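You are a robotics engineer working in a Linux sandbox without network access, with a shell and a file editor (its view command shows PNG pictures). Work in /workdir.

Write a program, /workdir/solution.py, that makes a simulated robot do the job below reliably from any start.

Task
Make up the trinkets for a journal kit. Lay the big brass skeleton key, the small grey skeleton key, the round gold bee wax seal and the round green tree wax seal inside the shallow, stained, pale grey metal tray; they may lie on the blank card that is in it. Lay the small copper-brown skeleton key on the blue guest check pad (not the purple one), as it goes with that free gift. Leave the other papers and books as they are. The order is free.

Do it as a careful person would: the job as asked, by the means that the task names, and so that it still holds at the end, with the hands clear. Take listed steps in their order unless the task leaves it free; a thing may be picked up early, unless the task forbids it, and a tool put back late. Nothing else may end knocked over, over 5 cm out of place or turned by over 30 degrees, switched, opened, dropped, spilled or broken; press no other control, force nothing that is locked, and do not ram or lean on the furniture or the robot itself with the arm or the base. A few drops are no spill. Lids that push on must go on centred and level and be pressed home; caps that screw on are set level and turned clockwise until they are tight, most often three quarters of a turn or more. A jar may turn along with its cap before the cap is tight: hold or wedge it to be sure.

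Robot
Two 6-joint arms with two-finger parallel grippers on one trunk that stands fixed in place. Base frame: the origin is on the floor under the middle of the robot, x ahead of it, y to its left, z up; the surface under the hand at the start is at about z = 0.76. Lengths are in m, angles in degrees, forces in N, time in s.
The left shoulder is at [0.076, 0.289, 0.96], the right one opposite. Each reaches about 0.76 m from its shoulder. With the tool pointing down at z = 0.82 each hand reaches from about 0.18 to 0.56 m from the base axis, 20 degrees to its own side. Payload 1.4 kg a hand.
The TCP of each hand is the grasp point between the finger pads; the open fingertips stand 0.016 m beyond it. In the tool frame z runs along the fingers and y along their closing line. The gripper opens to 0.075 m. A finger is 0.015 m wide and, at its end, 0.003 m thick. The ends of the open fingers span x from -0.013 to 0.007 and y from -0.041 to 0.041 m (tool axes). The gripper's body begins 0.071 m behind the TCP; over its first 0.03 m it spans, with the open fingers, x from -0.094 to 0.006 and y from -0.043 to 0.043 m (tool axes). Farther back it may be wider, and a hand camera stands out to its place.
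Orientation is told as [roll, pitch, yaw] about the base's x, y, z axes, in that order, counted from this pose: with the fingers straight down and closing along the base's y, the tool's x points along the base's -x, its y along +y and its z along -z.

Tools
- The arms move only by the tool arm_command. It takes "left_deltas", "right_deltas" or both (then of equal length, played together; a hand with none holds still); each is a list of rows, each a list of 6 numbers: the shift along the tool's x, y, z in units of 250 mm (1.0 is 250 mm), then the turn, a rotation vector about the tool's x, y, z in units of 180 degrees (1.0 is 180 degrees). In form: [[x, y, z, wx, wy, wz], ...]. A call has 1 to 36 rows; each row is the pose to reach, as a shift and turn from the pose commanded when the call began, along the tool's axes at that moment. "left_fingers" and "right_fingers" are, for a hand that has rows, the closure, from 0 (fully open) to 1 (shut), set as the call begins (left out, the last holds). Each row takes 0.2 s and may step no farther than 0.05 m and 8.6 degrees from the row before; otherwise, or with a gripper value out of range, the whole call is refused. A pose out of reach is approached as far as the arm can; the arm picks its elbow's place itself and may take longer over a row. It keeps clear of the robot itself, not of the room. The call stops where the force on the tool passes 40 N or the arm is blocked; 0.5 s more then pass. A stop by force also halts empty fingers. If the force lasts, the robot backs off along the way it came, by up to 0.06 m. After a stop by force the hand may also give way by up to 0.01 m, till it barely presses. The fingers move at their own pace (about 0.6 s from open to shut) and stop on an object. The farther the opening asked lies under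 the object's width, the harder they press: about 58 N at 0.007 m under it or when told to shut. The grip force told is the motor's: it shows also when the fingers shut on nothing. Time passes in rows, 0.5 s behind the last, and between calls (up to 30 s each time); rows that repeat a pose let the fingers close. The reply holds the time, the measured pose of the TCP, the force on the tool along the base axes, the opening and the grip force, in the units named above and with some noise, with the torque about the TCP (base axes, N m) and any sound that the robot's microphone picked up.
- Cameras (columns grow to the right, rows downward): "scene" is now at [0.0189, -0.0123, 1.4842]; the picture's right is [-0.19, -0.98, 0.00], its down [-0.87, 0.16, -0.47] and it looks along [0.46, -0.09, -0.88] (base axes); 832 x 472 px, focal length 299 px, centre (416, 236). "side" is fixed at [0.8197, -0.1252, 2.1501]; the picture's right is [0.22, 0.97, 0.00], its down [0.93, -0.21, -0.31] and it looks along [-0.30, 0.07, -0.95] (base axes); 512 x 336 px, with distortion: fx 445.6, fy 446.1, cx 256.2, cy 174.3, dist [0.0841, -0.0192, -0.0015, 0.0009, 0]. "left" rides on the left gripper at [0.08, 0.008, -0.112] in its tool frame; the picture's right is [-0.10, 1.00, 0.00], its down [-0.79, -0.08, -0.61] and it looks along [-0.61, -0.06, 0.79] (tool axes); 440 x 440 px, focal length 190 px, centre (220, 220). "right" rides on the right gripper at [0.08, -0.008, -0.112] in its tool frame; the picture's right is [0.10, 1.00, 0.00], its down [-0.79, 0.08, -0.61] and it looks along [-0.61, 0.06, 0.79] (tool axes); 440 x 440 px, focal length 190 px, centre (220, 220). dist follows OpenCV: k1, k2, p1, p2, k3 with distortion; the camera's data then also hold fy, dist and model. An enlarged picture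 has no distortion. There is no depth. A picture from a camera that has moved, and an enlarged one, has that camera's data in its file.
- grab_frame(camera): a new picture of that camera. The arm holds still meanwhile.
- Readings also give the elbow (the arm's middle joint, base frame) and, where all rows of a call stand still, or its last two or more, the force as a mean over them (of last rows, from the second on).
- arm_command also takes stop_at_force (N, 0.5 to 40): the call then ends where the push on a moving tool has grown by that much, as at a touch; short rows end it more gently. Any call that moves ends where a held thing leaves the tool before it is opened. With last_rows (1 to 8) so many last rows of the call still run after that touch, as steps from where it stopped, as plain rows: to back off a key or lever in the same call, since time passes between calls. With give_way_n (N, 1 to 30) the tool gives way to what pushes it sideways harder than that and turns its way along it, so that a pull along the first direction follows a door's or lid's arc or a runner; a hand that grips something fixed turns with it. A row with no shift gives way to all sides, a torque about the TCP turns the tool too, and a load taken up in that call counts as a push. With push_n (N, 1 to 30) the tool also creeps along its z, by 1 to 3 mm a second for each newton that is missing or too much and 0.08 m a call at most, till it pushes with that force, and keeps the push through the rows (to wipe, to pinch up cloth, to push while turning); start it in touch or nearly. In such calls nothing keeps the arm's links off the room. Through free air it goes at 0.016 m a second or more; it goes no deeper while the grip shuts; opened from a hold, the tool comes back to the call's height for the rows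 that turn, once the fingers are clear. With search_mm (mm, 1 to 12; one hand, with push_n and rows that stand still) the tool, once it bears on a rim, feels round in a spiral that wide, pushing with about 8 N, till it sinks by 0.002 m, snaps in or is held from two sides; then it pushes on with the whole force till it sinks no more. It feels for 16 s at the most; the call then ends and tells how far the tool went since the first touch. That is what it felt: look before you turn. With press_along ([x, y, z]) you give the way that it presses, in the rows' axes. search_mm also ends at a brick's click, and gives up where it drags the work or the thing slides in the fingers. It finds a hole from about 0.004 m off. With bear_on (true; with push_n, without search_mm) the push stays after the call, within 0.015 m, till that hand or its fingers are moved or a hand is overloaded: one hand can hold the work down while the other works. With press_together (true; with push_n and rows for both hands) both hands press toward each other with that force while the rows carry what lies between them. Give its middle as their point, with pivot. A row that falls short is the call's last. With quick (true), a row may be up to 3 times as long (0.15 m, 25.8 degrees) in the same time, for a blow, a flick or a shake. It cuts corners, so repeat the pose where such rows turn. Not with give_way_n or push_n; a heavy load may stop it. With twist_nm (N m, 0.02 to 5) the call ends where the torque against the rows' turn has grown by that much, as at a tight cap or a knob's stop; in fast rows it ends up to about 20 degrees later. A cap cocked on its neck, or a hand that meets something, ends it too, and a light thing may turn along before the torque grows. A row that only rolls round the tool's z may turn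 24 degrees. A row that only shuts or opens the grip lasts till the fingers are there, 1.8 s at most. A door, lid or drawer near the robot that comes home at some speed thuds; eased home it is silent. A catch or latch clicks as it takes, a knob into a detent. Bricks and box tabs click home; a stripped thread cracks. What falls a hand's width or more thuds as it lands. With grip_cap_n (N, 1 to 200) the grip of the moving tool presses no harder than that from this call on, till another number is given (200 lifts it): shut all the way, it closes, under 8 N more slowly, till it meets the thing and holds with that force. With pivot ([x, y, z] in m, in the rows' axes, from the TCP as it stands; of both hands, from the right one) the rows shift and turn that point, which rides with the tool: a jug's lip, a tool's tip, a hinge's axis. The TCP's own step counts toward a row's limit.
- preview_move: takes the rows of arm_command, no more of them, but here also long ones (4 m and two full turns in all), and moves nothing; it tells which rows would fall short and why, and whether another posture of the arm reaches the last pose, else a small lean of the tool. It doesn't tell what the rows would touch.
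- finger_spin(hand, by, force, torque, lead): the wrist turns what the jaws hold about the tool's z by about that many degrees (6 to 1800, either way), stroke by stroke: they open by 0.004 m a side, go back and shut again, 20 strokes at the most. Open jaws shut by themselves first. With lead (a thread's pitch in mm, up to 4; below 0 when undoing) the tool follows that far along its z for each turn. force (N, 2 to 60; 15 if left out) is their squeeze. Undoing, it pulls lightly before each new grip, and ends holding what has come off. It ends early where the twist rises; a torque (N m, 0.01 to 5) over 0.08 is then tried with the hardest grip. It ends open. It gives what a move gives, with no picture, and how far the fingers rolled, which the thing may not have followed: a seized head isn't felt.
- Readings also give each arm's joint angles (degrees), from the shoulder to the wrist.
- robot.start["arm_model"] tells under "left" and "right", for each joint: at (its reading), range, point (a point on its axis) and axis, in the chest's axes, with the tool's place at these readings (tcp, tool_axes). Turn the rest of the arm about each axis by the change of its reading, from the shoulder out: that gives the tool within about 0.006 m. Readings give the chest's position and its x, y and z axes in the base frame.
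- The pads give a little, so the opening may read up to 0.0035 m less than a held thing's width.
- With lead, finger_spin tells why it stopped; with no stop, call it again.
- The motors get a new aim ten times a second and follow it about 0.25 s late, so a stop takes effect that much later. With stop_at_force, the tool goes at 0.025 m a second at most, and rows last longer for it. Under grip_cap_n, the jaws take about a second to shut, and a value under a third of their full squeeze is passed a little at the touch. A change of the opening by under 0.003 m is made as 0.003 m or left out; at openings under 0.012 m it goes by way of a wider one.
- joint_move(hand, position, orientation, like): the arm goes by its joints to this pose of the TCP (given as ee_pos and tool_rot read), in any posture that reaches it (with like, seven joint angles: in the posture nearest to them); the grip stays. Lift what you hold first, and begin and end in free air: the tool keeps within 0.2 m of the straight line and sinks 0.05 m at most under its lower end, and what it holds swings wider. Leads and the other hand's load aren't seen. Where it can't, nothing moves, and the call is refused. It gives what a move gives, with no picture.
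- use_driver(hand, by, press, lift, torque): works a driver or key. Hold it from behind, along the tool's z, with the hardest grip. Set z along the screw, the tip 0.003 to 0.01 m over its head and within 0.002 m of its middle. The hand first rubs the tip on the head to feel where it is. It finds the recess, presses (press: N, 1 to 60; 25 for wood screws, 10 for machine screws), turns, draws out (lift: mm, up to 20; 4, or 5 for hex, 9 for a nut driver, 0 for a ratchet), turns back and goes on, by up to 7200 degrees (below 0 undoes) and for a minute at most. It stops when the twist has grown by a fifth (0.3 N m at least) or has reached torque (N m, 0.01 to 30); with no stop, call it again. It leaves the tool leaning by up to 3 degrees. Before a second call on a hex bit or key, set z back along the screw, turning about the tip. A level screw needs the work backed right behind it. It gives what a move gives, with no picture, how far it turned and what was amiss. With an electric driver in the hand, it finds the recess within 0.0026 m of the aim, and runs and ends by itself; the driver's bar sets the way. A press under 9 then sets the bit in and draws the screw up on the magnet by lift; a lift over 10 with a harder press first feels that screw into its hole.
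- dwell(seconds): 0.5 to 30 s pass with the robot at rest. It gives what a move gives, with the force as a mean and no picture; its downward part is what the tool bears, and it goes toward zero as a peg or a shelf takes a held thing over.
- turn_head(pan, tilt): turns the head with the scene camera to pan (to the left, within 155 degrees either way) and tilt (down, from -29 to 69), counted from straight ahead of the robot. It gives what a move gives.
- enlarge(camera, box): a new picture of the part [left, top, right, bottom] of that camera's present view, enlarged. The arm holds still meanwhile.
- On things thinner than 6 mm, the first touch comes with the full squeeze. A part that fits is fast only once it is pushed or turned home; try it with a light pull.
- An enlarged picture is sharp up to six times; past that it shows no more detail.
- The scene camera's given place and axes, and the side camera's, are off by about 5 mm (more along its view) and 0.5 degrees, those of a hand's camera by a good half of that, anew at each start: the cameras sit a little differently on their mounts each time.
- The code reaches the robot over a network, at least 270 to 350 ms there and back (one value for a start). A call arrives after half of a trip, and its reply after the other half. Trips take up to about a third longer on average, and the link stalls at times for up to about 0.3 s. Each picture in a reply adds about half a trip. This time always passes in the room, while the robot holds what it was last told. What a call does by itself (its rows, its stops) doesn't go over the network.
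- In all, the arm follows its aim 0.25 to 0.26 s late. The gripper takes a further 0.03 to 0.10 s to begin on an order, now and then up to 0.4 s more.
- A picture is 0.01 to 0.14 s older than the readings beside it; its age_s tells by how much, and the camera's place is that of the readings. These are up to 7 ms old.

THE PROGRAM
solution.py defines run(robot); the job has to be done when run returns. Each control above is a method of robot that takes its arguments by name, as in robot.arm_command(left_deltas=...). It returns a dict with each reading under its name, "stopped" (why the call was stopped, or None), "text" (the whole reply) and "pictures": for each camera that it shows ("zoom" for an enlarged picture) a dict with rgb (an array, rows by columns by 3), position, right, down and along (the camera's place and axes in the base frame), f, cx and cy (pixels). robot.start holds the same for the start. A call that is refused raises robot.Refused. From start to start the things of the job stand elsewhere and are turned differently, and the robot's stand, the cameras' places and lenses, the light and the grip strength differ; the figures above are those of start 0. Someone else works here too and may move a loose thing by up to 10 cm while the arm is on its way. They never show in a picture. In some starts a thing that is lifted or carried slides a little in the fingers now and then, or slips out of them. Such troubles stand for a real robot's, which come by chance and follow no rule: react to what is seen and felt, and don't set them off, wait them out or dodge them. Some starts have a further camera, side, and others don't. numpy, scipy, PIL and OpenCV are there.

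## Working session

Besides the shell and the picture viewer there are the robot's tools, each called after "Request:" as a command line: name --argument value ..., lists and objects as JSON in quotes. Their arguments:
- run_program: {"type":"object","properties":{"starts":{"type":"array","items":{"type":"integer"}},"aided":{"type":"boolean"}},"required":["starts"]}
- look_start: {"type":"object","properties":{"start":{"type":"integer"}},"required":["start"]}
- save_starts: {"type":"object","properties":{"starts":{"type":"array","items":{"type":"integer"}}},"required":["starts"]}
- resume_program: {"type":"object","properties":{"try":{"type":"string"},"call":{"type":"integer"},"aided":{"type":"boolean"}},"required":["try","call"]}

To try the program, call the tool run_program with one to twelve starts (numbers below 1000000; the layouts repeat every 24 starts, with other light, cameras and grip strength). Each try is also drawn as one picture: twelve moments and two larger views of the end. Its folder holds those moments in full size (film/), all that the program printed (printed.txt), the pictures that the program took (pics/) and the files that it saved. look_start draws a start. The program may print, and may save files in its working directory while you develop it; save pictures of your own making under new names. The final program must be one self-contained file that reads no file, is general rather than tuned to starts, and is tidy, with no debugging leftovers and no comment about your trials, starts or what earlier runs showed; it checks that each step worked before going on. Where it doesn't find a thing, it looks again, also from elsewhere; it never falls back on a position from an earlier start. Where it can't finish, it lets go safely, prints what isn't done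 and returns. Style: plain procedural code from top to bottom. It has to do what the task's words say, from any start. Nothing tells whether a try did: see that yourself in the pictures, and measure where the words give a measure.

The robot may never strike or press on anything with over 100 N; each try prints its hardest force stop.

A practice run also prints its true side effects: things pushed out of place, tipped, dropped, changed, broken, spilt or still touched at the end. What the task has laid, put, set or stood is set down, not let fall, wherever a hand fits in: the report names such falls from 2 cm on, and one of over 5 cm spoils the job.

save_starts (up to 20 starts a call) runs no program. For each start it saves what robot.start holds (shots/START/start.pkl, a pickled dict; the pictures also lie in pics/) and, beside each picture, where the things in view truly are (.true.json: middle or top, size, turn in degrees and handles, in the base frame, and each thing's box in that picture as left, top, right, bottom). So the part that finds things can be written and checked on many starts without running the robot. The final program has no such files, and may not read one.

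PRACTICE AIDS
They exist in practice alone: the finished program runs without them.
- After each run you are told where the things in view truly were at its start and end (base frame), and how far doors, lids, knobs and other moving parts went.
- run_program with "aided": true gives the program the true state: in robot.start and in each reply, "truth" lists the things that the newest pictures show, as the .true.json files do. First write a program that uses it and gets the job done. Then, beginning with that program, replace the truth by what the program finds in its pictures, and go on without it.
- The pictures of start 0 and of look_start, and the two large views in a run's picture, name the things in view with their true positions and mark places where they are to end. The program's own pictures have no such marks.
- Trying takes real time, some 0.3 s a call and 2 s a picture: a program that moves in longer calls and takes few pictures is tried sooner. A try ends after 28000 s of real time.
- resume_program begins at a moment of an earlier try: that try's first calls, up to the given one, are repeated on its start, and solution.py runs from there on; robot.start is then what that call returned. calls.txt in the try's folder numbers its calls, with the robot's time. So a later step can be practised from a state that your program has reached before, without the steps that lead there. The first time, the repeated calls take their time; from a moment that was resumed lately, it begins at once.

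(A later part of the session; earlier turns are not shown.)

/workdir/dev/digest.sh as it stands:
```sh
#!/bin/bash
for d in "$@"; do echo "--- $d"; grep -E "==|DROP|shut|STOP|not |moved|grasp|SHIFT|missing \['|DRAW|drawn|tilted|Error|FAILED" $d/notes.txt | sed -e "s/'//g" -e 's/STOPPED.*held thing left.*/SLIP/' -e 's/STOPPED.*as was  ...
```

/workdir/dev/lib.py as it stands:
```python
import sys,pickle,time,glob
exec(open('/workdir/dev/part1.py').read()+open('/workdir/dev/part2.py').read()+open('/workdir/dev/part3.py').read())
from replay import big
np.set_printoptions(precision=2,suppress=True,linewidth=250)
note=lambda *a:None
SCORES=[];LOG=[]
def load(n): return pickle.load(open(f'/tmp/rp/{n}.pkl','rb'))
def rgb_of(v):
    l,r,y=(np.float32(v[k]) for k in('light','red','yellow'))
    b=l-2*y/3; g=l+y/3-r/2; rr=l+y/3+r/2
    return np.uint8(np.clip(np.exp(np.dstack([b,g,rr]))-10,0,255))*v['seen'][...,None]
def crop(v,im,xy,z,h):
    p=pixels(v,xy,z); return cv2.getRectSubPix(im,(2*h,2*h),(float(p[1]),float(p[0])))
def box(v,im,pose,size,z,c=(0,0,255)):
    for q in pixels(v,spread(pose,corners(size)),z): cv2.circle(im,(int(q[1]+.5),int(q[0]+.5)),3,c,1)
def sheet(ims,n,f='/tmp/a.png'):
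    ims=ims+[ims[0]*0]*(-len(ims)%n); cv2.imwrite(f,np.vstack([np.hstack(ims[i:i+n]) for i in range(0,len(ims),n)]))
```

```bash
cd /workdir/dev; ./digest.sh ../runs/018_start* | cut -c1-230; grep -hE "preview|spot|aim reset" ../runs/018_start{17,41}/notes.txt | cut -c1-150; python - <<'EOF'
import pickle,glob,numpy as np
for f in sorted(glob.glob('../runs/018_*/log.pkl')):
    L=pickle.load(open(f,'rb'));T=[(round(float(np.linalg.norm(r[s+'_ft_torque'])),2),i,s[0],r[s+'_ee_pos']) for i,(n,k,r) in enumerate(L) for s in('left','right') if s+'_ft_torque' in r]
    print(f,sorted(T)[-2:])
EOF
```

```text
--- ../runs/018_start17

[11] == brass key 0 [317.8 287.2 172.6]| grasp 180,-0.003,0 r0.106| shut 0.0072|
[39] == bee seal 0 [427.3 185.1 -0. ]| grasp 345,0,0 r0.033| shut 0.0302|
[68] == tree seal 0 [211.6 137.6 0. ]| grasp 345,0,0 r0.052| tilted tree seal 0.94| shut 0.0312|
[100] == grey key 0 [ 404.2 -244.1 184.3]| grasp 180,-0.002,0 r0.059| shut 0.0032|
[128] == copper key 0 [ 215. -268.5 11.8]| grasp 0,-0.001,8 r0.138| moved [ 26.3 -78.6 -0.3]|
[142] == copper key 1 [ 241.2 -347.2 11.4]| grasp 0,-0.001,0 r0.183| shut 0.0024| fs|
--- ../runs/018_start25

[11] == brass key 0 [413.4 232.5 268.6]| grasp 0,-0.003,0 r0.041| shut 0.007|
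[41] == bee seal 0 [271.9 140.3 -0. ]| grasp 330,0,0 r0.026| shut 0.0311|
[72] == tree seal 0 [241.4 185. 0. ]| grasp 330,0,0 r0.098| moved [54.8 33.6 -0. ]|
[83] == tree seal 1 [296.1 218.7 0. ]| grasp 330,0,0 r0.11| shut 0.0303|
[113] == grey key 0 [ 406.4 -248.4 235. ]| grasp 180,-0.002,0 r0.055| shut 0.0033|
[145] == copper key 0 [ 371.2 -367.5 51.1]| grasp 0,-0.001,0 r0.047| shut 0.0022|
--- ../runs/018_start33

[11] == brass key 0 [402.3 266.6 -2.2]| grasp 0,-0.003,0 r0.103| shut 0.0072|
[43] == bee seal 0 [346.6 135.1 0. ]| grasp 330,0,0 r0.046| shut 0.0313|
[70] == tree seal 0 [267. 86.3 0. ]| grasp 315,0,0 r0.013| shut 0.0304|
[97] == grey key 0 [ 339.2 -361.9 99.5]| grasp 180,-0.002,0 r0.064| shut 0.0032|
[126] == copper key 0 [ 237. -360.8 300.3]| grasp 0,0.006,0 r0.15| fs| shut 0.0023|
--- ../runs/018_start41

[11] == brass key 0 [310.5 288.1 172.1]| grasp 180,-0.003,0 r0.106| moved [ -7.3 -60.9 8.8]|
[22] == brass key 1 [303. 226.8 180.9]| grasp 180,-0.003,0 r0.084| shut 0.0072|
[48] == bee seal 0 [419.3 185.1 -0. ]| grasp 345,0,0 r0.033| shut 0.0303|
[78] == tree seal 0 [204.1 138. -0. ]| grasp 330,0,0 r0.048| shut 0.0321|
[109] == grey key 0 [ 396.6 -245. 184.5]| grasp 180,-0.002,0 r0.057| shut 0.0033|
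[137] == copper key 0 [ 207.6 -269.6 9.9]| grasp 0,-0.001,8 r0.139| shut 0.0024| fs|
[24]  spot [12. 18.] 4 roll 0 swing -80
[53]  spot [ 48. -36.] -158 roll 0 swing -70
[70]   preview [211.6 137.6 835. ] 16 left hand would fall short: row 10, 11, 12, 13, 14, 15 (row 10: the arm would meet the robot's body; short by 0.
[71]   preview [211.6 137.6 835. ] 18 left hand would fall short: row 11, 12, 13, 14, 15, 16, 17, 18 (row 11: the arm would meet the robot's body; sho
[72]   preview [211.6 137.6 835. ] 15 left hand would fall short: row 11, 12, 13, 14, 15 (row 11: the arm would meet the robot's body; short by 0.003 
[73]   preview [211.6 137.6 835. ] 20 left hand would fall short: row 12, 13, 14, 15, 16, 17, 18, 19, 20 (row 12: the arm would meet the robot's body;
[85]  spot [ -6. -42.] -168 roll 0 swing -80
[114]  spot [-90. -18.] 95 roll 0 swing 0
[130]   preview [ 213.5 -268.8  835. ] 13 right hand would fall short: row 11, 12, 13 (row 11: the arm would meet the robot's body; short by 0.02 m an
[131]   preview [ 220.7 -267.3  835. ] 13 right hand would fall short: row 11, 12, 13 (row 11: the arm would meet the robot's body; short by 0.008 m a
[132]   preview [ 206.4 -270.3  835. ] 13 right hand would fall short: row 4, 5, 6, 7, 8, 9, 10, 11, 12, 13 (row 4: the arm would meet the robot's bod
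[153]  spot [23.  -0.5] 167 roll 8 swing -60
[34]  spot [12. 18.] 3 roll 0 swing -90
[64]  spot [ 42. -36.] -158 roll 0 swing -70
[80]   preview [204.1 138.  835. ] 16 left hand would fall short: row 11, 12, 13, 14, 15, 16 (row 11: the arm would meet the robot's body; short by 0.
[81]   preview [204.1 138.  835. ] 18 left hand would fall short: row 11, 12, 13, 14, 15, 16, 17 (row 11: the arm would meet the robot's body; short b
[93]  spot [-12. -42.] -148 roll 0 swing -60
[123]  spot [-90. -12.] 96 roll 0 swing 0
[139]   preview [ 206.1 -269.9  835. ] 13 right hand would fall short: row 5, 6, 7, 8, 9, 10, 11, 12, 13 (row 5: the arm would meet the robot's body; 
[140]   preview [ 213.3 -268.6  835. ] 13 right hand would fall short: row 11, 12, 13 (row 11: the arm would meet the robot's body; short by 0.01 m an
[141]   preview [ 198.9 -271.1  835. ] 13 right hand would fall short: row 4, 5, 6, 7, 8, 9, 10, 11, 12, 13 (row 4: the arm would meet the robot's bod
[152]  spot [23.  -0.5] 178 roll 16 swing -50
../runs/018_start17/log.pkl [(0.14, 27, 'l', [0.345, -0.0094, 0.7845]), (0.17, 81, 'l', [0.2131, 0.1295, 0.7776])]
../runs/018_start25/log.pkl [(0.21, 153, 'r', [0.3755, -0.3678, 0.7736]), (0.25, 27, 'l', [0.2835, -0.0442, 0.7862])]
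../runs/018_start33/log.pkl [(0.16, 106, 'r', [0.336, -0.3575, 0.7758]), (0.18, 143, 'r', [0.565, -0.2905, 0.791])]
../runs/018_start41/log.pkl [(0.17, 97, 'l', [0.401, -0.0314, 0.785]), (0.21, 147, 'r', [0.2114, -0.2756, 0.7793])]
```

Request:
run_program --starts '[2412,4813,7214,9615,12016,14402,16804,19207,21608,24010]'

```text
start 2412: the program ran to its end; ended at 305 s after 174 calls; force stops 0; side effects: none; picture: runs/019_start2412/film.png
truly, at the start (base frame, m): brass skeleton key middle [0.423, 0.171, 0.765], turned 162.0 degrees; dyeing tray top [0.319, -0.019, 0.762], turned 92.0 degrees; bee wax seal middle [0.369, 0.28, 0.762], turned -60.0 degrees; tree wax seal middle [0.302, 0.307, 0.762], turned 101.0 degrees; small skeleton key middle [0.315, -0.22, 0.763], turned 99.0 degrees; small skeleton key middle [0.254, -0.212, 0.762], turned 78.0 degrees; guest check pad middle [0.63, -0.247, 0.771], turned -126.0 degrees; dyeing tray middle [0.319, -0.019, 0.767], turned 92.0 degrees; blank dyeing card middle [0.319, -0.019, 0.762], turned 95.0 degrees; sleigh envelope middle [0.604, -0.024, 0.765], turned -113.0 degrees; top check of the blue pad middle [0.625, -0.244, 0.774], turned to -0.0 degrees (shut 0.0, open 170.0); top check of the purple pad middle [0.633, -0.243, 0.767], turned to -0.0 degrees (shut 0.0, open 170.0); guest check pad middle [0.638, -0.245, 0.764], turned -115.0 degrees; teddy bear envelope middle [0.643, -0.032, 0.765], turned -113.0 degrees; black album cover middle [0.576, -0.381, 0.771], turned to -0.0 degrees (shut 0.0, open 178.0); black album middle [0.576, -0.384, 0.766], turned 88.0 degrees
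truly, at the end (base frame, m): brass skeleton key middle [0.335, -0.004, 0.768], turned 92.0 degrees; dyeing tray top [0.319, -0.019, 0.762], turned 92.0 degrees; bee wax seal middle [0.286, -0.012, 0.764], turned -59.0 degrees; tree wax seal middle [0.285, -0.099, 0.764], turned 11.0 degrees; small skeleton key middle [0.388, -0.061, 0.765], turned -91.0 degrees; small skeleton key middle [0.611, -0.232, 0.776], turned -50.0 degrees; guest check pad middle [0.63, -0.248, 0.771], turned -126.0 degrees
truly, parts that move: top check of the blue pad turns from 0 (shut) to 170 (open) degrees: -0 at the start, -0 to -0 on the way, -0 at the end; top check of the purple pad turns from 0 (shut) to 170 (open) degrees: -0 at the start, -0 to -0 on the way, -0 at the end; black album cover turns from 0 (shut) to 178 (open) degrees: -0 at the start, -0 to -0 on the way, -0 at the end; red diamond book cover turns from 0 (shut) to 178 (open) degrees: -0 at the start, -0 to -0 on the way, -0 at the end
Done: both seals and two keys lie in the tray, and the copper key lies on the blue pad.
calls 175 cpu 48 attempts 6

start 4813: the program ran to its end; ended at 298 s after 174 calls; force stops 0; side effects: none; picture: runs/019_start4813/film.png
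truly, at the start (base frame, m): brass skeleton key middle [0.466, 0.329, 0.765], turned 74.0 degrees; dyeing tray top [0.34, 0.001, 0.762], turned -89.0 degrees; bee wax seal middle [0.339, 0.294, 0.762], turned -136.0 degrees; tree wax seal middle [0.276, 0.284, 0.762], turned 95.0 degrees; small skeleton key middle [0.474, -0.231, 0.763], turned 83.0 degrees; small skeleton key middle [0.248, -0.278, 0.762], turned 28.0 degrees; guest check pad middle [0.63, -0.247, 0.771], turned -126.0 degrees; dyeing tray middle [0.34, 0.001, 0.767], turned -89.0 degrees; blank dyeing card middle [0.34, 0.001, 0.762], turned -86.0 degrees; sleigh envelope middle [0.604, -0.024, 0.765], turned -113.0 degrees; top check of the blue pad middle [0.625, -0.244, 0.774], turned to -0.0 degrees (shut 0.0, open 170.0); manila tag card middle [0.624, 0.116, 0.767], turned -80.0 degrees; teddy bear envelope middle [0.643, -0.032, 0.765], turned -113.0 degrees; grey receipt card middle [0.624, 0.063, 0.768], turned -92.0 degrees; top check of the purple pad middle [0.633, -0.243, 0.767], turned to -0.0 degrees (shut 0.0, open 170.0); guest check pad middle [0.638, -0.245, 0.764], turned -115.0 degrees
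truly, at the end (base frame, m): brass skeleton key middle [0.353, 0.021, 0.768], turned 64.0 degrees; dyeing tray top [0.34, 0.001, 0.762], turned -89.0 degrees; bee wax seal middle [0.312, 0.07, 0.764], turned -146.0 degrees; tree wax seal middle [0.299, -0.085, 0.764], turned -26.0 degrees; small skeleton key middle [0.382, -0.051, 0.765], turned 84.0 degrees; small skeleton key middle [0.609, -0.23, 0.776], turned -50.0 degrees; guest check pad middle [0.63, -0.247, 0.771], turned -126.0 degrees
truly, parts that move: top check of the blue pad turns from 0 (shut) to 170 (open) degrees: -0 at the start, -0 to -0 on the way, -0 at the end; top check of the purple pad turns from 0 (shut) to 170 (open) degrees: -0 at the start, -0 to -0 on the way, -0 at the end; black album cover turns from 0 (shut) to 178 (open) degrees: -0 at the start, -0 to -0 on the way, -0 at the end; red diamond book cover turns from 0 (shut) to 178 (open) degrees: -0 at the start, -0 to -0 on the way, -0 at the end
Done: both seals and two keys lie in the tray, and the copper key lies on the blue pad.
calls 175 cpu 55 attempts 6

start 7214: the program ran to its end; ended at 295 s after 165 calls; force stops 0; side effects: none; picture: runs/019_start7214/film.png
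truly, at the start (base frame, m): brass skeleton key middle [0.357, 0.242, 0.765], turned 25.0 degrees; dyeing tray top [0.328, -0.026, 0.762], turned 11.0 degrees; bee wax seal middle [0.437, 0.15, 0.762], turned -58.0 degrees; tree wax seal middle [0.439, 0.352, 0.762], turned 137.0 degrees; small skeleton key middle [0.322, -0.201, 0.763], turned 161.0 degrees; small skeleton key middle [0.376, -0.339, 0.762], turned 129.0 degrees; guest check pad middle [0.63, -0.247, 0.771], turned -126.0 degrees; dyeing tray middle [0.328, -0.026, 0.767], turned 11.0 degrees; blank dyeing card middle [0.328, -0.026, 0.762], turned 14.0 degrees; manila tag card middle [0.624, 0.116, 0.767], turned -80.0 degrees; grey receipt card middle [0.624, 0.063, 0.768], turned -92.0 degrees; postage stamp middle [0.656, 0.091, 0.77], turned -125.0 degrees; sleigh envelope middle [0.604, -0.024, 0.765], turned -113.0 degrees; postage stamp middle [0.661, 0.068, 0.771], turned -111.0 degrees; postage stamp middle [0.671, 0.1, 0.77], turned -63.0 degrees; vellum stamp envelope middle [0.673, 0.085, 0.771], turned -97.0 degrees
truly, at the end (base frame, m): brass skeleton key middle [0.339, -0.006, 0.768], turned 17.0 degrees; dyeing tray top [0.328, -0.026, 0.762], turned 11.0 degrees; bee wax seal middle [0.37, -0.057, 0.764], turned -17.0 degrees; tree wax seal middle [0.318, -0.071, 0.764], turned 147.0 degrees; small skeleton key middle [0.264, 0.027, 0.765], turned -169.0 degrees; small skeleton key middle [0.611, -0.229, 0.776], turned 130.0 degrees; guest check pad middle [0.63, -0.247, 0.771], turned -126.0 degrees
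truly, parts that move: top check of the blue pad turns from 0 (shut) to 170 (open) degrees: -0 at the start, -0 to -0 on the way, -0 at the end; top check of the purple pad turns from 0 (shut) to 170 (open) degrees: -0 at the start, -0 to -0 on the way, -0 at the end; black album cover turns from 0 (shut) to 178 (open) degrees: -0 at the start, -0 to -0 on the way, -0 at the end; red diamond book cover turns from 0 (shut) to 178 (open) degrees: -0 at the start, -0 to -0 on the way, -0 at the end
Done: both seals and two keys lie in the tray, and the copper key lies on the blue pad.
calls 166 cpu 59 attempts 6

start 9615: the program ran to its end; ended at 311 s after 182 calls; force stops 0; side effects: none; picture: runs/019_start9615/film.png
truly, at the start (base frame, m): brass skeleton key middle [0.479, 0.328, 0.765], turned 64.0 degrees; dyeing tray top [0.327, -0.029, 0.762], turned -10.0 degrees; bee wax seal middle [0.307, 0.217, 0.762], turned -113.0 degrees; tree wax seal middle [0.349, 0.293, 0.762], turned -63.0 degrees; small skeleton key middle [0.45, -0.268, 0.763], turned -26.0 degrees; small skeleton key middle [0.376, -0.381, 0.762], turned -154.0 degrees; guest check pad middle [0.63, -0.247, 0.771], turned -126.0 degrees; dyeing tray middle [0.327, -0.029, 0.767], turned -10.0 degrees; blank dyeing card middle [0.327, -0.029, 0.762], turned -7.0 degrees; sleigh envelope middle [0.604, -0.024, 0.765], turned -113.0 degrees; top check of the blue pad middle [0.625, -0.244, 0.774], turned to -0.0 degrees (shut 0.0, open 170.0); top check of the purple pad middle [0.633, -0.243, 0.767], turned to -0.0 degrees (shut 0.0, open 170.0); guest check pad middle [0.638, -0.245, 0.764], turned -115.0 degrees; teddy bear envelope middle [0.643, -0.032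, 0.765], turned -113.0 degrees; black album cover middle [0.576, -0.381, 0.771], turned to -0.0 degrees (shut 0.0, open 178.0); black album middle [0.576, -0.384, 0.766], turned 88.0 degrees
truly, at the end (base frame, m): brass skeleton key middle [0.341, -0.011, 0.768], turned -6.0 degrees; dyeing tray top [0.327, -0.029, 0.762], turned -10.0 degrees; bee wax seal middle [0.336, -0.065, 0.764], turned -113.0 degrees; tree wax seal middle [0.283, -0.062, 0.764], turned -83.0 degrees; small skeleton key middle [0.379, -0.109, 0.765], turned -5.0 degrees; small skeleton key middle [0.615, -0.235, 0.776], turned 127.0 degrees; guest check pad middle [0.63, -0.246, 0.771], turned -127.0 degrees
truly, parts that move: top check of the blue pad turns from 0 (shut) to 170 (open) degrees: -0 at the start, -0 to -0 on the way, -0 at the end; top check of the purple pad turns from 0 (shut) to 170 (open) degrees: -0 at the start, -0 to -0 on the way, -0 at the end; black album cover turns from 0 (shut) to 178 (open) degrees: -0 at the start, -0 to -0 on the way, -0 at the end; red diamond book cover turns from 0 (shut) to 178 (open) degrees: -0 at the start, -0 to -0 on the way, -0 at the end
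Done: both seals and two keys lie in the tray, and the copper key lies on the blue pad.
calls 183 cpu 59 attempts 6

start 12016: the program ran to its end; ended at 359 s after 211 calls; force stops 0; side effects: dye tray was pushed out of place; picture: runs/019_start12016/film.png
truly, at the start (base frame, m): brass skeleton key middle [0.451, 0.343, 0.765], turned 90.0 degrees; dyeing tray top [0.312, -0.086, 0.762], turned -174.0 degrees; bee wax seal middle [0.324, 0.303, 0.762], turned -29.0 degrees; tree wax seal middle [0.33, 0.22, 0.762], turned 1.0 degrees; small skeleton key middle [0.455, -0.235, 0.763], turned -32.0 degrees; small skeleton key middle [0.302, -0.246, 0.762], turned 49.0 degrees; guest check pad middle [0.63, -0.247, 0.771], turned -126.0 degrees; dyeing tray middle [0.312, -0.086, 0.767], turned -174.0 degrees; blank dyeing card middle [0.312, -0.086, 0.762], turned -171.0 degrees; top check of the blue pad middle [0.625, -0.244, 0.774], turned to -0.0 degrees (shut 0.0, open 170.0); sleigh envelope middle [0.604, -0.024, 0.765], turned -113.0 degrees; top check of the purple pad middle [0.633, -0.243, 0.767], turned to -0.0 degrees (shut 0.0, open 170.0); guest check pad middle [0.638, -0.245, 0.764], turned -115.0 degrees; teddy bear envelope middle [0.643, -0.032, 0.765], turned -113.0 degrees; black album cover middle [0.576, -0.381, 0.771], turned to -0.0 degrees (shut 0.0, open 178.0); black album middle [0.576, -0.384, 0.766], turned 88.0 degrees
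truly, at the end (base frame, m): brass skeleton key middle [0.316, 0.006, 0.768], turned -167.0 degrees; dyeing tray top [0.309, -0.012, 0.762], turned -166.0 degrees; bee wax seal middle [0.296, -0.053, 0.764], turned -19.0 degrees; tree wax seal middle [0.354, -0.049, 0.764], turned 43.0 degrees; small skeleton key middle [0.351, 0.067, 0.765], turned 8.0 degrees; small skeleton key middle [0.61, -0.232, 0.776], turned -40.0 degrees; guest check pad middle [0.63, -0.247, 0.771], turned -126.0 degrees
truly, parts that move: top check of the blue pad turns from 0 (shut) to 170 (open) degrees: -0 at the start, -0 to -0 on the way, -0 at the end; top check of the purple pad turns from 0 (shut) to 170 (open) degrees: -0 at the start, -0 to -0 on the way, -0 at the end; black album cover turns from 0 (shut) to 178 (open) degrees: -0 at the start, -0 to -0 on the way, -0 at the end; red diamond book cover turns from 0 (shut) to 178 (open) degrees: -0 at the start, -0 to -0 on the way, -0 at the end
Done: both seals and two keys lie in the tray, and the copper key lies on the blue pad.
calls 212 cpu 76 attempts 7

start 14402: the program ran to its end; ended at 297 s after 169 calls; force stops 0; side effects: none; picture: runs/019_start14402/film.png
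truly, at the start (base frame, m): brass skeleton key middle [0.481, 0.231, 0.765], turned -95.0 degrees; dyeing tray top [0.365, -0.026, 0.762], turned -152.0 degrees; bee wax seal middle [0.318, 0.254, 0.762], turned -178.0 degrees; tree wax seal middle [0.267, 0.249, 0.762], turned 67.0 degrees; small skeleton key middle [0.425, -0.239, 0.763], turned 106.0 degrees; small skeleton key middle [0.254, -0.232, 0.762], turned -137.0 degrees; guest check pad middle [0.63, -0.247, 0.771], turned -126.0 degrees; dyeing tray middle [0.365, -0.026, 0.767], turned -152.0 degrees; blank dyeing card middle [0.365, -0.026, 0.762], turned -149.0 degrees; red diamond book cover middle [0.704, 0.414, 0.794], turned to -0.0 degrees (shut 0.0, open 178.0); grey-green board middle [0.71, 0.424, 0.796], turned -86.0 degrees; sleigh envelope middle [0.604, -0.024, 0.765], turned -113.0 degrees; red diamond book middle [0.705, 0.417, 0.778], turned -92.0 degrees; mailer box middle [0.645, 0.75, 0.782], turned -90.0 degrees; top check of the blue pad middle [0.625, -0.244, 0.774], turned to -0.0 degrees (shut 0.0, open 170.0); top check of the purple pad middle [0.633, -0.243, 0.767], turned to -0.0 degrees (shut 0.0, open 170.0)
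truly, at the end (base frame, m): brass skeleton key middle [0.361, -0.004, 0.768], turned -155.0 degrees; dyeing tray top [0.365, -0.026, 0.762], turned -152.0 degrees; bee wax seal middle [0.378, -0.058, 0.764], turned -138.0 degrees; tree wax seal middle [0.306, -0.105, 0.764], turned 128.0 degrees; small skeleton key middle [0.445, -0.058, 0.765], turned -153.0 degrees; small skeleton key middle [0.609, -0.232, 0.776], turned -66.0 degrees; guest check pad middle [0.63, -0.247, 0.771], turned -126.0 degrees
truly, parts that move: red diamond book cover turns from 0 (shut) to 178 (open) degrees: -0 at the start, -0 to -0 on the way, -0 at the end; top check of the blue pad turns from 0 (shut) to 170 (open) degrees: -0 at the start, -0 to -0 on the way, -0 at the end; top check of the purple pad turns from 0 (shut) to 170 (open) degrees: -0 at the start, -0 to -0 on the way, -0 at the end; black album cover turns from 0 (shut) to 178 (open) degrees: -0 at the start, -0 to -0 on the way, -0 at the end
Done: both seals and two keys lie in the tray, and the copper key lies on the blue pad.
calls 170 cpu 51 attempts 6

start 16804: the program ran to its end; ended at 265 s after 164 calls; force stops 0; side effects: none; picture: runs/019_start16804/film.png
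truly, at the start (base frame, m): brass skeleton key middle [0.405, 0.4, 0.765], turned 155.0 degrees; dyeing tray top [0.323, 0.031, 0.762], turned -24.0 degrees; bee wax seal middle [0.292, 0.26, 0.762], turned -36.0 degrees; tree wax seal middle [0.355, 0.218, 0.762], turned -81.0 degrees; small skeleton key middle [0.279, -0.191, 0.763], turned 164.0 degrees; small skeleton key middle [0.297, -0.283, 0.762], turned 109.0 degrees; guest check pad middle [0.58, -0.197, 0.771], turned -126.0 degrees; dyeing tray middle [0.323, 0.031, 0.767], turned -24.0 degrees; blank dyeing card middle [0.323, 0.031, 0.762], turned -21.0 degrees; sleigh envelope middle [0.554, 0.026, 0.765], turned -113.0 degrees; teddy bear envelope middle [0.593, 0.018, 0.765], turned -113.0 degrees; top check of the blue pad middle [0.575, -0.194, 0.774], turned to -0.0 degrees (shut 0.0, open 170.0); top check of the purple pad middle [0.583, -0.193, 0.767], turned to -0.0 degrees (shut 0.0, open 170.0); guest check pad middle [0.588, -0.195, 0.764], turned -115.0 degrees; grey receipt card middle [0.574, 0.113, 0.768], turned -92.0 degrees; cactus envelope middle [0.628, 0.005, 0.765], turned -114.0 degrees
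truly, at the end (base frame, m): brass skeleton key middle [0.317, 0.054, 0.768], turned 156.0 degrees; dyeing tray top [0.323, 0.031, 0.762], turned -24.0 degrees; bee wax seal middle [0.274, 0.014, 0.764], turned -46.0 degrees; tree wax seal middle [0.32, -0.012, 0.764], turned -81.0 degrees; small skeleton key middle [0.354, -0.057, 0.765], turned 162.0 degrees; small skeleton key middle [0.56, -0.179, 0.776], turned 140.0 degrees; guest check pad middle [0.58, -0.196, 0.771], turned -126.0 degrees
truly, parts that move: top check of the blue pad turns from 0 (shut) to 170 (open) degrees: -0 at the start, -0 to -0 on the way, -0 at the end; top check of the purple pad turns from 0 (shut) to 170 (open) degrees: -0 at the start, -0 to -0 on the way, -0 at the end; black album cover turns from 0 (shut) to 178 (open) degrees: -0 at the start, -0 to -0 on the way, -0 at the end; red diamond book cover turns from 0 (shut) to 178 (open) degrees: -0 at the start, -0 to -0 on the way, -0 at the end
Done: both seals and two keys lie in the tray, and the copper key lies on the blue pad.
calls 165 cpu 50 attempts 5

start 19207: the program ran to its end; ended at 257 s after 145 calls; force stops 0; side effects: none; picture: runs/019_start19207/film.png
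truly, at the start (base frame, m): brass skeleton key middle [0.431, 0.297, 0.765], turned 171.0 degrees; dyeing tray top [0.363, -0.022, 0.762], turned -153.0 degrees; bee wax seal middle [0.277, 0.157, 0.762], turned 3.0 degrees; tree wax seal middle [0.398, 0.227, 0.762], turned -119.0 degrees; small skeleton key middle [0.43, -0.234, 0.763], turned -102.0 degrees; small skeleton key middle [0.363, -0.242, 0.762], turned 120.0 degrees; guest check pad middle [0.63, -0.247, 0.771], turned -126.0 degrees; dyeing tray middle [0.363, -0.022, 0.767], turned -153.0 degrees; blank dyeing card middle [0.363, -0.022, 0.762], turned -150.0 degrees; top check of the blue pad middle [0.625, -0.244, 0.774], turned to -0.0 degrees (shut 0.0, open 170.0); top check of the purple pad middle [0.633, -0.243, 0.767], turned to -0.0 degrees (shut 0.0, open 170.0); sleigh envelope middle [0.604, -0.024, 0.765], turned -113.0 degrees; guest check pad middle [0.638, -0.245, 0.764], turned -115.0 degrees; black album cover middle [0.576, -0.381, 0.771], turned to -0.0 degrees (shut 0.0, open 178.0); black album middle [0.576, -0.384, 0.766], turned 88.0 degrees; teddy bear envelope middle [0.643, -0.032, 0.765], turned -113.0 degrees
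truly, at the end (base frame, m): brass skeleton key middle [0.363, -0.001, 0.768], turned -158.0 degrees; dyeing tray top [0.363, -0.022, 0.762], turned -153.0 degrees; bee wax seal middle [0.362, -0.063, 0.764], turned 52.0 degrees; tree wax seal middle [0.415, -0.042, 0.764], turned -68.0 degrees; small skeleton key middle [0.296, -0.092, 0.765], turned -61.0 degrees; small skeleton key middle [0.614, -0.239, 0.776], turned 132.0 degrees; guest check pad middle [0.63, -0.247, 0.771], turned -126.0 degrees
truly, parts that move: top check of the blue pad turns from 0 (shut) to 170 (open) degrees: -0 at the start, -0 to -0 on the way, -0 at the end; top check of the purple pad turns from 0 (shut) to 170 (open) degrees: -0 at the start, -0 to -0 on the way, -0 at the end; black album cover turns from 0 (shut) to 178 (open) degrees: -0 at the start, -0 to -0 on the way, -0 at the end; red diamond book cover turns from 0 (shut) to 178 (open) degrees: -0 at the start, -0 to -0 on the way, -0 at the end
Done: both seals and two keys lie in the tray, and the copper key lies on the blue pad.
calls 146 cpu 48 attempts 5

start 21608: the program ran to its end; ended at 389 s after 227 calls; force stops 0; side effects: none; picture: runs/019_start21608/film.png
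truly, at the start (base frame, m): brass skeleton key middle [0.429, 0.236, 0.765], turned -42.0 degrees; dyeing tray top [0.368, -0.018, 0.762], turned 107.0 degrees; bee wax seal middle [0.302, 0.247, 0.762], turned 20.0 degrees; tree wax seal middle [0.459, 0.344, 0.762], turned 56.0 degrees; small skeleton key middle [0.361, -0.269, 0.763], turned 27.0 degrees; small skeleton key middle [0.27, -0.277, 0.762], turned 79.0 degrees; guest check pad middle [0.63, -0.247, 0.771], turned -126.0 degrees; dyeing tray middle [0.368, -0.018, 0.767], turned 107.0 degrees; blank dyeing card middle [0.368, -0.018, 0.762], turned 110.0 degrees; top check of the blue pad middle [0.625, -0.244, 0.774], turned to -0.0 degrees (shut 0.0, open 170.0); sleigh envelope middle [0.604, -0.024, 0.765], turned -113.0 degrees; top check of the purple pad middle [0.633, -0.243, 0.767], turned to -0.0 degrees (shut 0.0, open 170.0); guest check pad middle [0.638, -0.245, 0.764], turned -115.0 degrees; black album cover middle [0.576, -0.381, 0.771], turned to -0.0 degrees (shut 0.0, open 178.0); teddy bear envelope middle [0.643, -0.032, 0.765], turned -113.0 degrees; manila tag card middle [0.624, 0.116, 0.767], turned -80.0 degrees
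truly, at the end (base frame, m): brass skeleton key middle [0.413, 0.009, 0.767], turned -70.0 degrees; dyeing tray top [0.369, -0.017, 0.762], turned 107.0 degrees; bee wax seal middle [0.343, 0.046, 0.764], turned 30.0 degrees; tree wax seal middle [0.364, -0.022, 0.764], turned 52.0 degrees; small skeleton key middle [0.371, -0.102, 0.765], turned 17.0 degrees; small skeleton key middle [0.613, -0.232, 0.776], turned -49.0 degrees; guest check pad middle [0.63, -0.247, 0.771], turned -126.0 degrees
truly, parts that move: top check of the blue pad turns from 0 (shut) to 170 (open) degrees: -0 at the start, -0 to -0 on the way, -0 at the end; top check of the purple pad turns from 0 (shut) to 170 (open) degrees: -0 at the start, -0 to -0 on the way, -0 at the end; black album cover turns from 0 (shut) to 178 (open) degrees: -0 at the start, -0 to -0 on the way, -0 at the end; red diamond book cover turns from 0 (shut) to 178 (open) degrees: -0 at the start, -0 to -0 on the way, -0 at the end
Done: both seals and two keys lie in the tray, and the copper key lies on the blue pad.
calls 228 cpu 73 attempts 9

start 24010: the program ran to its end; ended at 286 s after 167 calls; force stops 0; side effects: none; picture: runs/019_start24010/film.png
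truly, at the start (base frame, m): brass skeleton key middle [0.481, 0.152, 0.765], turned 90.0 degrees; dyeing tray top [0.305, -0.102, 0.762], turned -85.0 degrees; bee wax seal middle [0.311, 0.055, 0.762], turned 176.0 degrees; tree wax seal middle [0.282, 0.177, 0.762], turned 131.0 degrees; small skeleton key middle [0.414, -0.321, 0.763], turned -77.0 degrees; small skeleton key middle [0.269, -0.266, 0.762], turned -159.0 degrees; guest check pad middle [0.63, -0.297, 0.771], turned -126.0 degrees; dyeing tray middle [0.305, -0.102, 0.767], turned -85.0 degrees; blank dyeing card middle [0.305, -0.102, 0.762], turned -82.0 degrees; black album cover middle [0.576, -0.431, 0.771], turned to -0.0 degrees (shut 0.0, open 178.0); top check of the blue pad middle [0.625, -0.294, 0.774], turned to -0.0 degrees (shut 0.0, open 170.0); black album middle [0.576, -0.434, 0.766], turned 88.0 degrees; top check of the purple pad middle [0.633, -0.293, 0.767], turned to -0.0 degrees (shut 0.0, open 170.0); guest check pad middle [0.638, -0.295, 0.764], turned -115.0 degrees; sleigh envelope middle [0.604, -0.074, 0.765], turned -113.0 degrees; teddy bear envelope middle [0.643, -0.082, 0.765], turned -113.0 degrees
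truly, at the end (base frame, m): brass skeleton key middle [0.306, -0.09, 0.768], turned 91.0 degrees; dyeing tray top [0.305, -0.102, 0.762], turned -85.0 degrees; bee wax seal middle [0.257, -0.062, 0.764], turned 167.0 degrees; tree wax seal middle [0.26, -0.109, 0.764], turned 51.0 degrees; small skeleton key middle [0.367, -0.158, 0.765], turned -86.0 degrees; small skeleton key middle [0.612, -0.285, 0.776], turned 124.0 degrees; guest check pad middle [0.629, -0.299, 0.771], turned -125.0 degrees
truly, parts that move: black album cover turns from 0 (shut) to 178 (open) degrees: -0 at the start, -0 to -0 on the way, -0 at the end; top check of the blue pad turns from 0 (shut) to 170 (open) degrees: -0 at the start, -0 to -0 on the way, -0 at the end; top check of the purple pad turns from 0 (shut) to 170 (open) degrees: -0 at the start, -0 to -0 on the way, -0 at the end; red diamond book cover turns from 0 (shut) to 178 (open) degrees: -0 at the start, -0 to -0 on the way, -0 at the end
Done: both seals and two keys lie in the tray, and the copper key lies on the blue pad.
calls 168 cpu 48 attempts 5
```

```bash
cd /workdir/dev; ./digest.sh ../runs/019_start{12016,21608,9615,7214} | cut -c1-260; python maps.py all 019_start12016
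```

```text
--- ../runs/019_start12016

[11] == brass key 0 [448.1 355.5 89.4]| grasp 0,-0.003,0 r0.054| tilted brass key 0.0| tilted brass key 0.0| not seen|
[22] == brass key 1 [490.3 403.4 84.5]| grasp 180,-0.003,0 r0.091| shut 0.0072|
[53] == bee seal 0 [318.2 316. 0. ]| grasp 0,0,0 r0.035| shut 0.0306| fs|
[89] == tree seal 0 [322.9 232.1 0. ]| grasp 345,0,0 r0.097| shut 0.0302| lf| goal not there|
[118] == tree seal 1 [321.7 225.8 0. ]| grasp 330,0,0 r0.089| shut 0.0302|
[149] == grey key 0 [ 442.2 -225.6 328.3]| grasp 0,-0.002,0 r0.063| shut 0.0032|
[180] == copper key 0 [ 289.6 -238. 49. ]| grasp 0,-0.001,0 r0.063| shut 0.0025|
--- ../runs/019_start21608

[11] == brass key 0 [428.9 231.4 318.5]| grasp 0,-0.003,0 r0.045| moved [ 0.5 80.9 8.3]|
[26] == brass key 1 [429.6 312.2 327.2]| grasp 0,-0.035,0 r0.017| shut 0.0073| SLIP|
[48] == brass key 2 [410.1 240. 322. ]| grasp 0,-0.003,0 r0.07| shut 0.0073| SLIP|
[69] == brass key 3 [405.9 186.8 320.4]| grasp 0,-0.003,0 r0.046| shut 0.0073| SLIP|
[89] == bee seal 0 [302.6 240.9 -0. ]| grasp 345,0,0 r0.067| shut 0.0302|
[116] == tree seal 0 [457.3 338.5 -0. ]| grasp 0,0,0 r0.095| shut 0.0314|
[144] == grey key 0 [ 364.6 -272.7 27.8]| grasp 0,-0.002,0 r0.061| shut 0.0031|
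[170] == copper key 0 [ 276. -282.3 80.2]| grasp 0,-0.001,0 r0.032| fs| shut 0.0025|
[201] == brass key 4 [399.6 69.3 296.9]| grasp 0,-0.019,0 r0.014| shut 0.0076|
--- ../runs/019_start9615

[11] == brass key 0 [481.5 329.3 64.1]| grasp 0,-0.003,0 r0.08| shut 0.0072| SLIP|
[34] == brass key 1 [476. 329.2 64.9]| grasp 0,-0.003,0 r0.084| shut 0.0072|
[64] == bee seal 0 [308.8 217.9 0. ]| grasp 345,0,0 r0.037| shut 0.0306|
[93] == tree seal 0 [350.8 294.7 0. ]| grasp 0,0,0 r0.123| shut 0.0302|
[124] == grey key 0 [ 452.1 -267.4 334.9]| grasp 0,-0.002,0 r0.053| shut 0.0032|
[151] == copper key 0 [ 379.6 -379.3 206.9]| grasp 180,-0.001,0 r0.091| shut 0.0025|
--- ../runs/019_start7214

[11] == brass key 0 [360.7 228.9 25.6]| grasp 0,-0.003,0 r0.081| shut 0.0073|
[40] == bee seal 0 [440.5 139.2 0. ]| grasp 330,0,0 r0.029| shut 0.0313|
[67] == tree seal 0 [444.1 339.6 -0. ]| grasp 0,0,0 r0.115| shut 0.0303|
[95] == grey key 0 [ 324.7 -208.4 161.1]| grasp 180,-0.002,0 r0.063| shut 0.0032|
[123] == copper key 0 [ 379.5 -347.4 128.9]| grasp 180,-0.001,0 r0.092| moved [-32.6 66. -1.6]|
[134] == copper key 1 [ 346.5 -281.1 127.5]| grasp 180,-0.001,0 r0.107| shut 0.0024|
```

View /tmp/a.png

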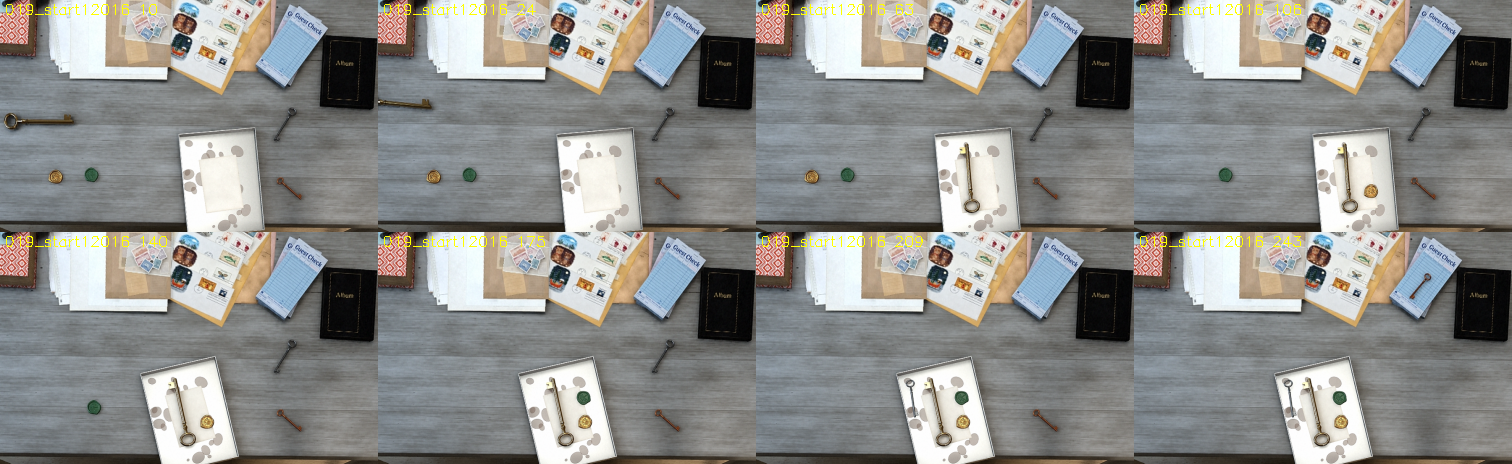

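```bash
cd /workdir/dev; sed -n '/== tree seal 0/,/== tree seal 1/p' ../runs/019_start12016/notes.txt | cut -c1-170; python - <<'EOF'
import pickle,numpy as np,cv2
L=pickle.load(open('../runs/019_start12016/log.pkl','rb'))
for i in range(97,113):
    n,k,r=L[i]
    print(i,n,len(k.get('left_deltas',[])),r.get('time_s'),r.get('left_ee_pos'),r.get('left_tool_rot'),r.get('left_force'),r.get('left_finger_gap'),[ (a,b) for a,b in r.items() if 'sound' in a or 'heard' in a],r.get('stopped'))
ims=[L[i][2]['pictures']['left']['rgb'] for i in range(66,112) if L[i][0]=='grab_frame' and 'left' in L[i][2]['pictures']]
print([i for i in range(66,112) if L[i][0]=='grab_frame' and 'left' in L[i][2]['pictures']])
cv2.imwrite('/tmp/a.png',np.hstack(ims[-4:-3]+ims[-2:])[...,::-1])
EOF
```

```text
[89] == tree seal 0 [322.9 232.1   0. ]
[91]  grasp {'yaw': 345.0, 'along': 0.0, 'pitch': 0.0, 'opening': 0.054, 'room': 0.097}
[94]   look 0 (259, 267, 0.0) [ 0.4 -4.2 -0.8] [-6.  10.9  2.9]
[94]   off 12.4 1.8 h 55.6
[96]   look 0 (171, 177, 0.0) [ 0.4 -4.3 -0.7] [-6.  11.5  2.2]
[96]   off 2.6 0.3 h 20.2
[97]   down lost 6.0 at [0.8 0.4 3. ] F [-0.4  1.4  6.1]
[98]   down lost 4.0 at [0.7 0.4 3. ] F [-0.4  1.8  8.4]
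[99]   shut 0.0302 59.0
[101]   lifted 0.0302 [325.2 230.9 796.8]
[102]  spot [ 54. -42.] 55 roll 0 swing 60
[104]   look FAILED
[104]   goal not there
[106]   down lost 7.1 at [ 3.2 -1.3  4.1] F [ 0.5 -0.2  2.1]
[107]   down lost 3.5 at [ 3.2 -1.4  3.6] F [-0.3  0.   4.7]
[110]   ease 1.9 [-2.9  1.1  3.2]
[118] goal tray 0.47 False False
[118] survey missing [] done ['bras', 'bee ']
[118] == tree seal 1 [321.7 225.8   0. ]
97 arm_command 2 172.8 [0.3309, 0.221, 0.7768] [-1.2, 3.8, -14.5] [-0.4, 1.8, 8.4] 0.054 [] None
98 arm_command 1 173.9 [0.3314, 0.2205, 0.7768] [-1.2, 3.8, -14.6] [-1.5, 0.5, 8.2] 0.0302 [] None
99 arm_command 4 175.6 [0.3242, 0.2227, 0.7934] [-1.2, 5.5, -14.6] [0.3, 0.7, -2.5] 0.0302 [] None
100 arm_command 3 176.9 [0.3326, 0.219, 0.8106] [-1.4, 3.5, -14.7] [1.2, 0.8, -1.2] 0.0302 [] None
101 preview_move 16 None None None None None [] None
102 arm_command 15 183.5 [0.3679, -0.1209, 0.8086] [3.3, 2.9, 45.9] [2.8, -3.0, -0.5] 0.0302 [] None
103 grab_frame 0 None None None None None [] None
104 arm_command 15 188.2 [0.3306, 0.216, 0.8126] [-2.5, 3.9, -13.8] [2.5, -0.7, -1.0] 0.0299 [] None
105 arm_command 10 191.0 [0.3338, 0.2147, 0.7779] [-2.5, 2.8, -13.8] [0.5, -0.2, 2.1] 0.0299 [] None
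106 arm_command 2 192.2 [0.3338, 0.2146, 0.7774] [-2.5, 2.9, -13.8] [-0.3, 0.0, 4.7] 0.0299 [] None
107 arm_command 2 193.4 [0.3324, 0.2144, 0.7776] [-2.5, 3.2, -13.9] [-1.1, 0.9, -0.6] 0.0299 [] None
108 arm_command 2 194.7 [0.3315, 0.2154, 0.7778] [-2.6, 3.2, -13.8] [1.9, -1.3, -1.5] 0.0299 [] None
109 arm_command 2 195.8 [0.3309, 0.2157, 0.7806] [-2.5, 3.7, -13.8] [1.8, -0.8, -1.8] 0.0299 [] None
110 arm_command 1 197.1 [0.3311, 0.2156, 0.7809] [-2.5, 3.6, -14.0] [0.1, 0.1, -1.0] 0.045 [] None
111 arm_command 5 198.9 [0.332, 0.2155, 0.8259] [-2.5, 3.5, -14.0] [0.7, 0.2, -2.1] 0.045 [] None
112 arm_command 5 200.7 [0.3286, 0.2888, 0.9243] [-0.6, 4.4, 0.6] [-1.6, 0.0, -2.2] 0.0749 [] None
[69, 93, 95, 103]
```

View /tmp/a.png

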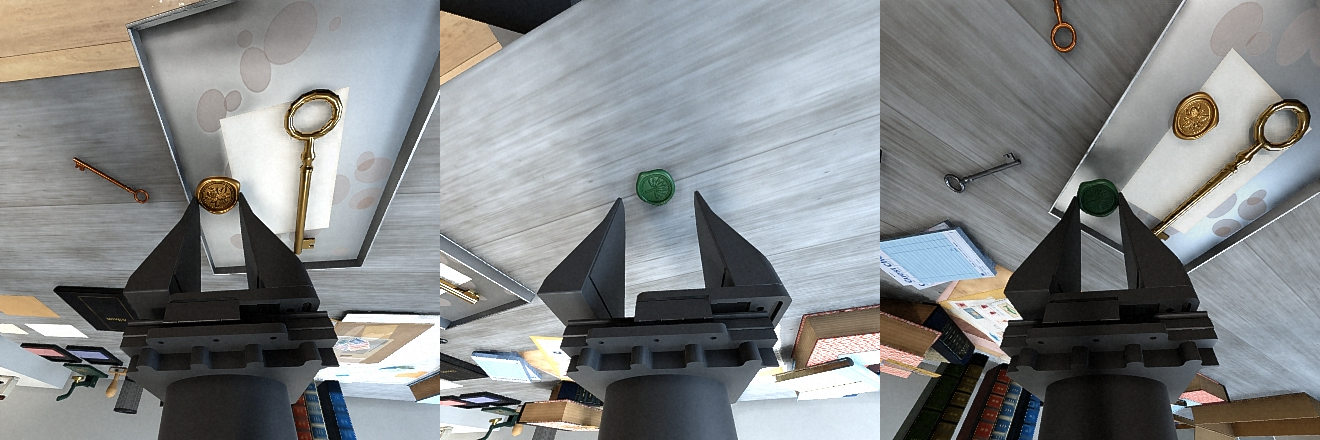

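```bash
cd /workdir; ls runs | tail -30; ls runs/019_start12016 runs/019_start12016/film; cat runs/019_start12016/printed.txt | head -80
```

```text
014_start2
014_start4
014_start8
015_start12000
015_start1201
015_start3603
015_start5405
015_start7206
015_start9609
016_start12
016_start13
016_start14
016_start15
016_start16
016_start17
017_start17
018_start17
018_start25
018_start33
018_start41
019_start12016
019_start14402
019_start16804
019_start19207
019_start21608
019_start24010
019_start2412
019_start4813
019_start7214
019_start9615
runs/019_start12016:
calls.txt
film
film.png
log.pkl
notes.txt
pics
printed.txt
solution.py

runs/019_start12016/film:
00_0s.png
01_27s.png
02_52s.png
03_75s.png
04_98s.png
05_126s.png
06_148s.png
07_184s.png
08_217s.png
09_256s.png
10_305s.png
11_359s.png
Done: both seals and two keys lie in the tray, and the copper key lies on the blue pad.
calls 212 cpu 76 attempts 7
```

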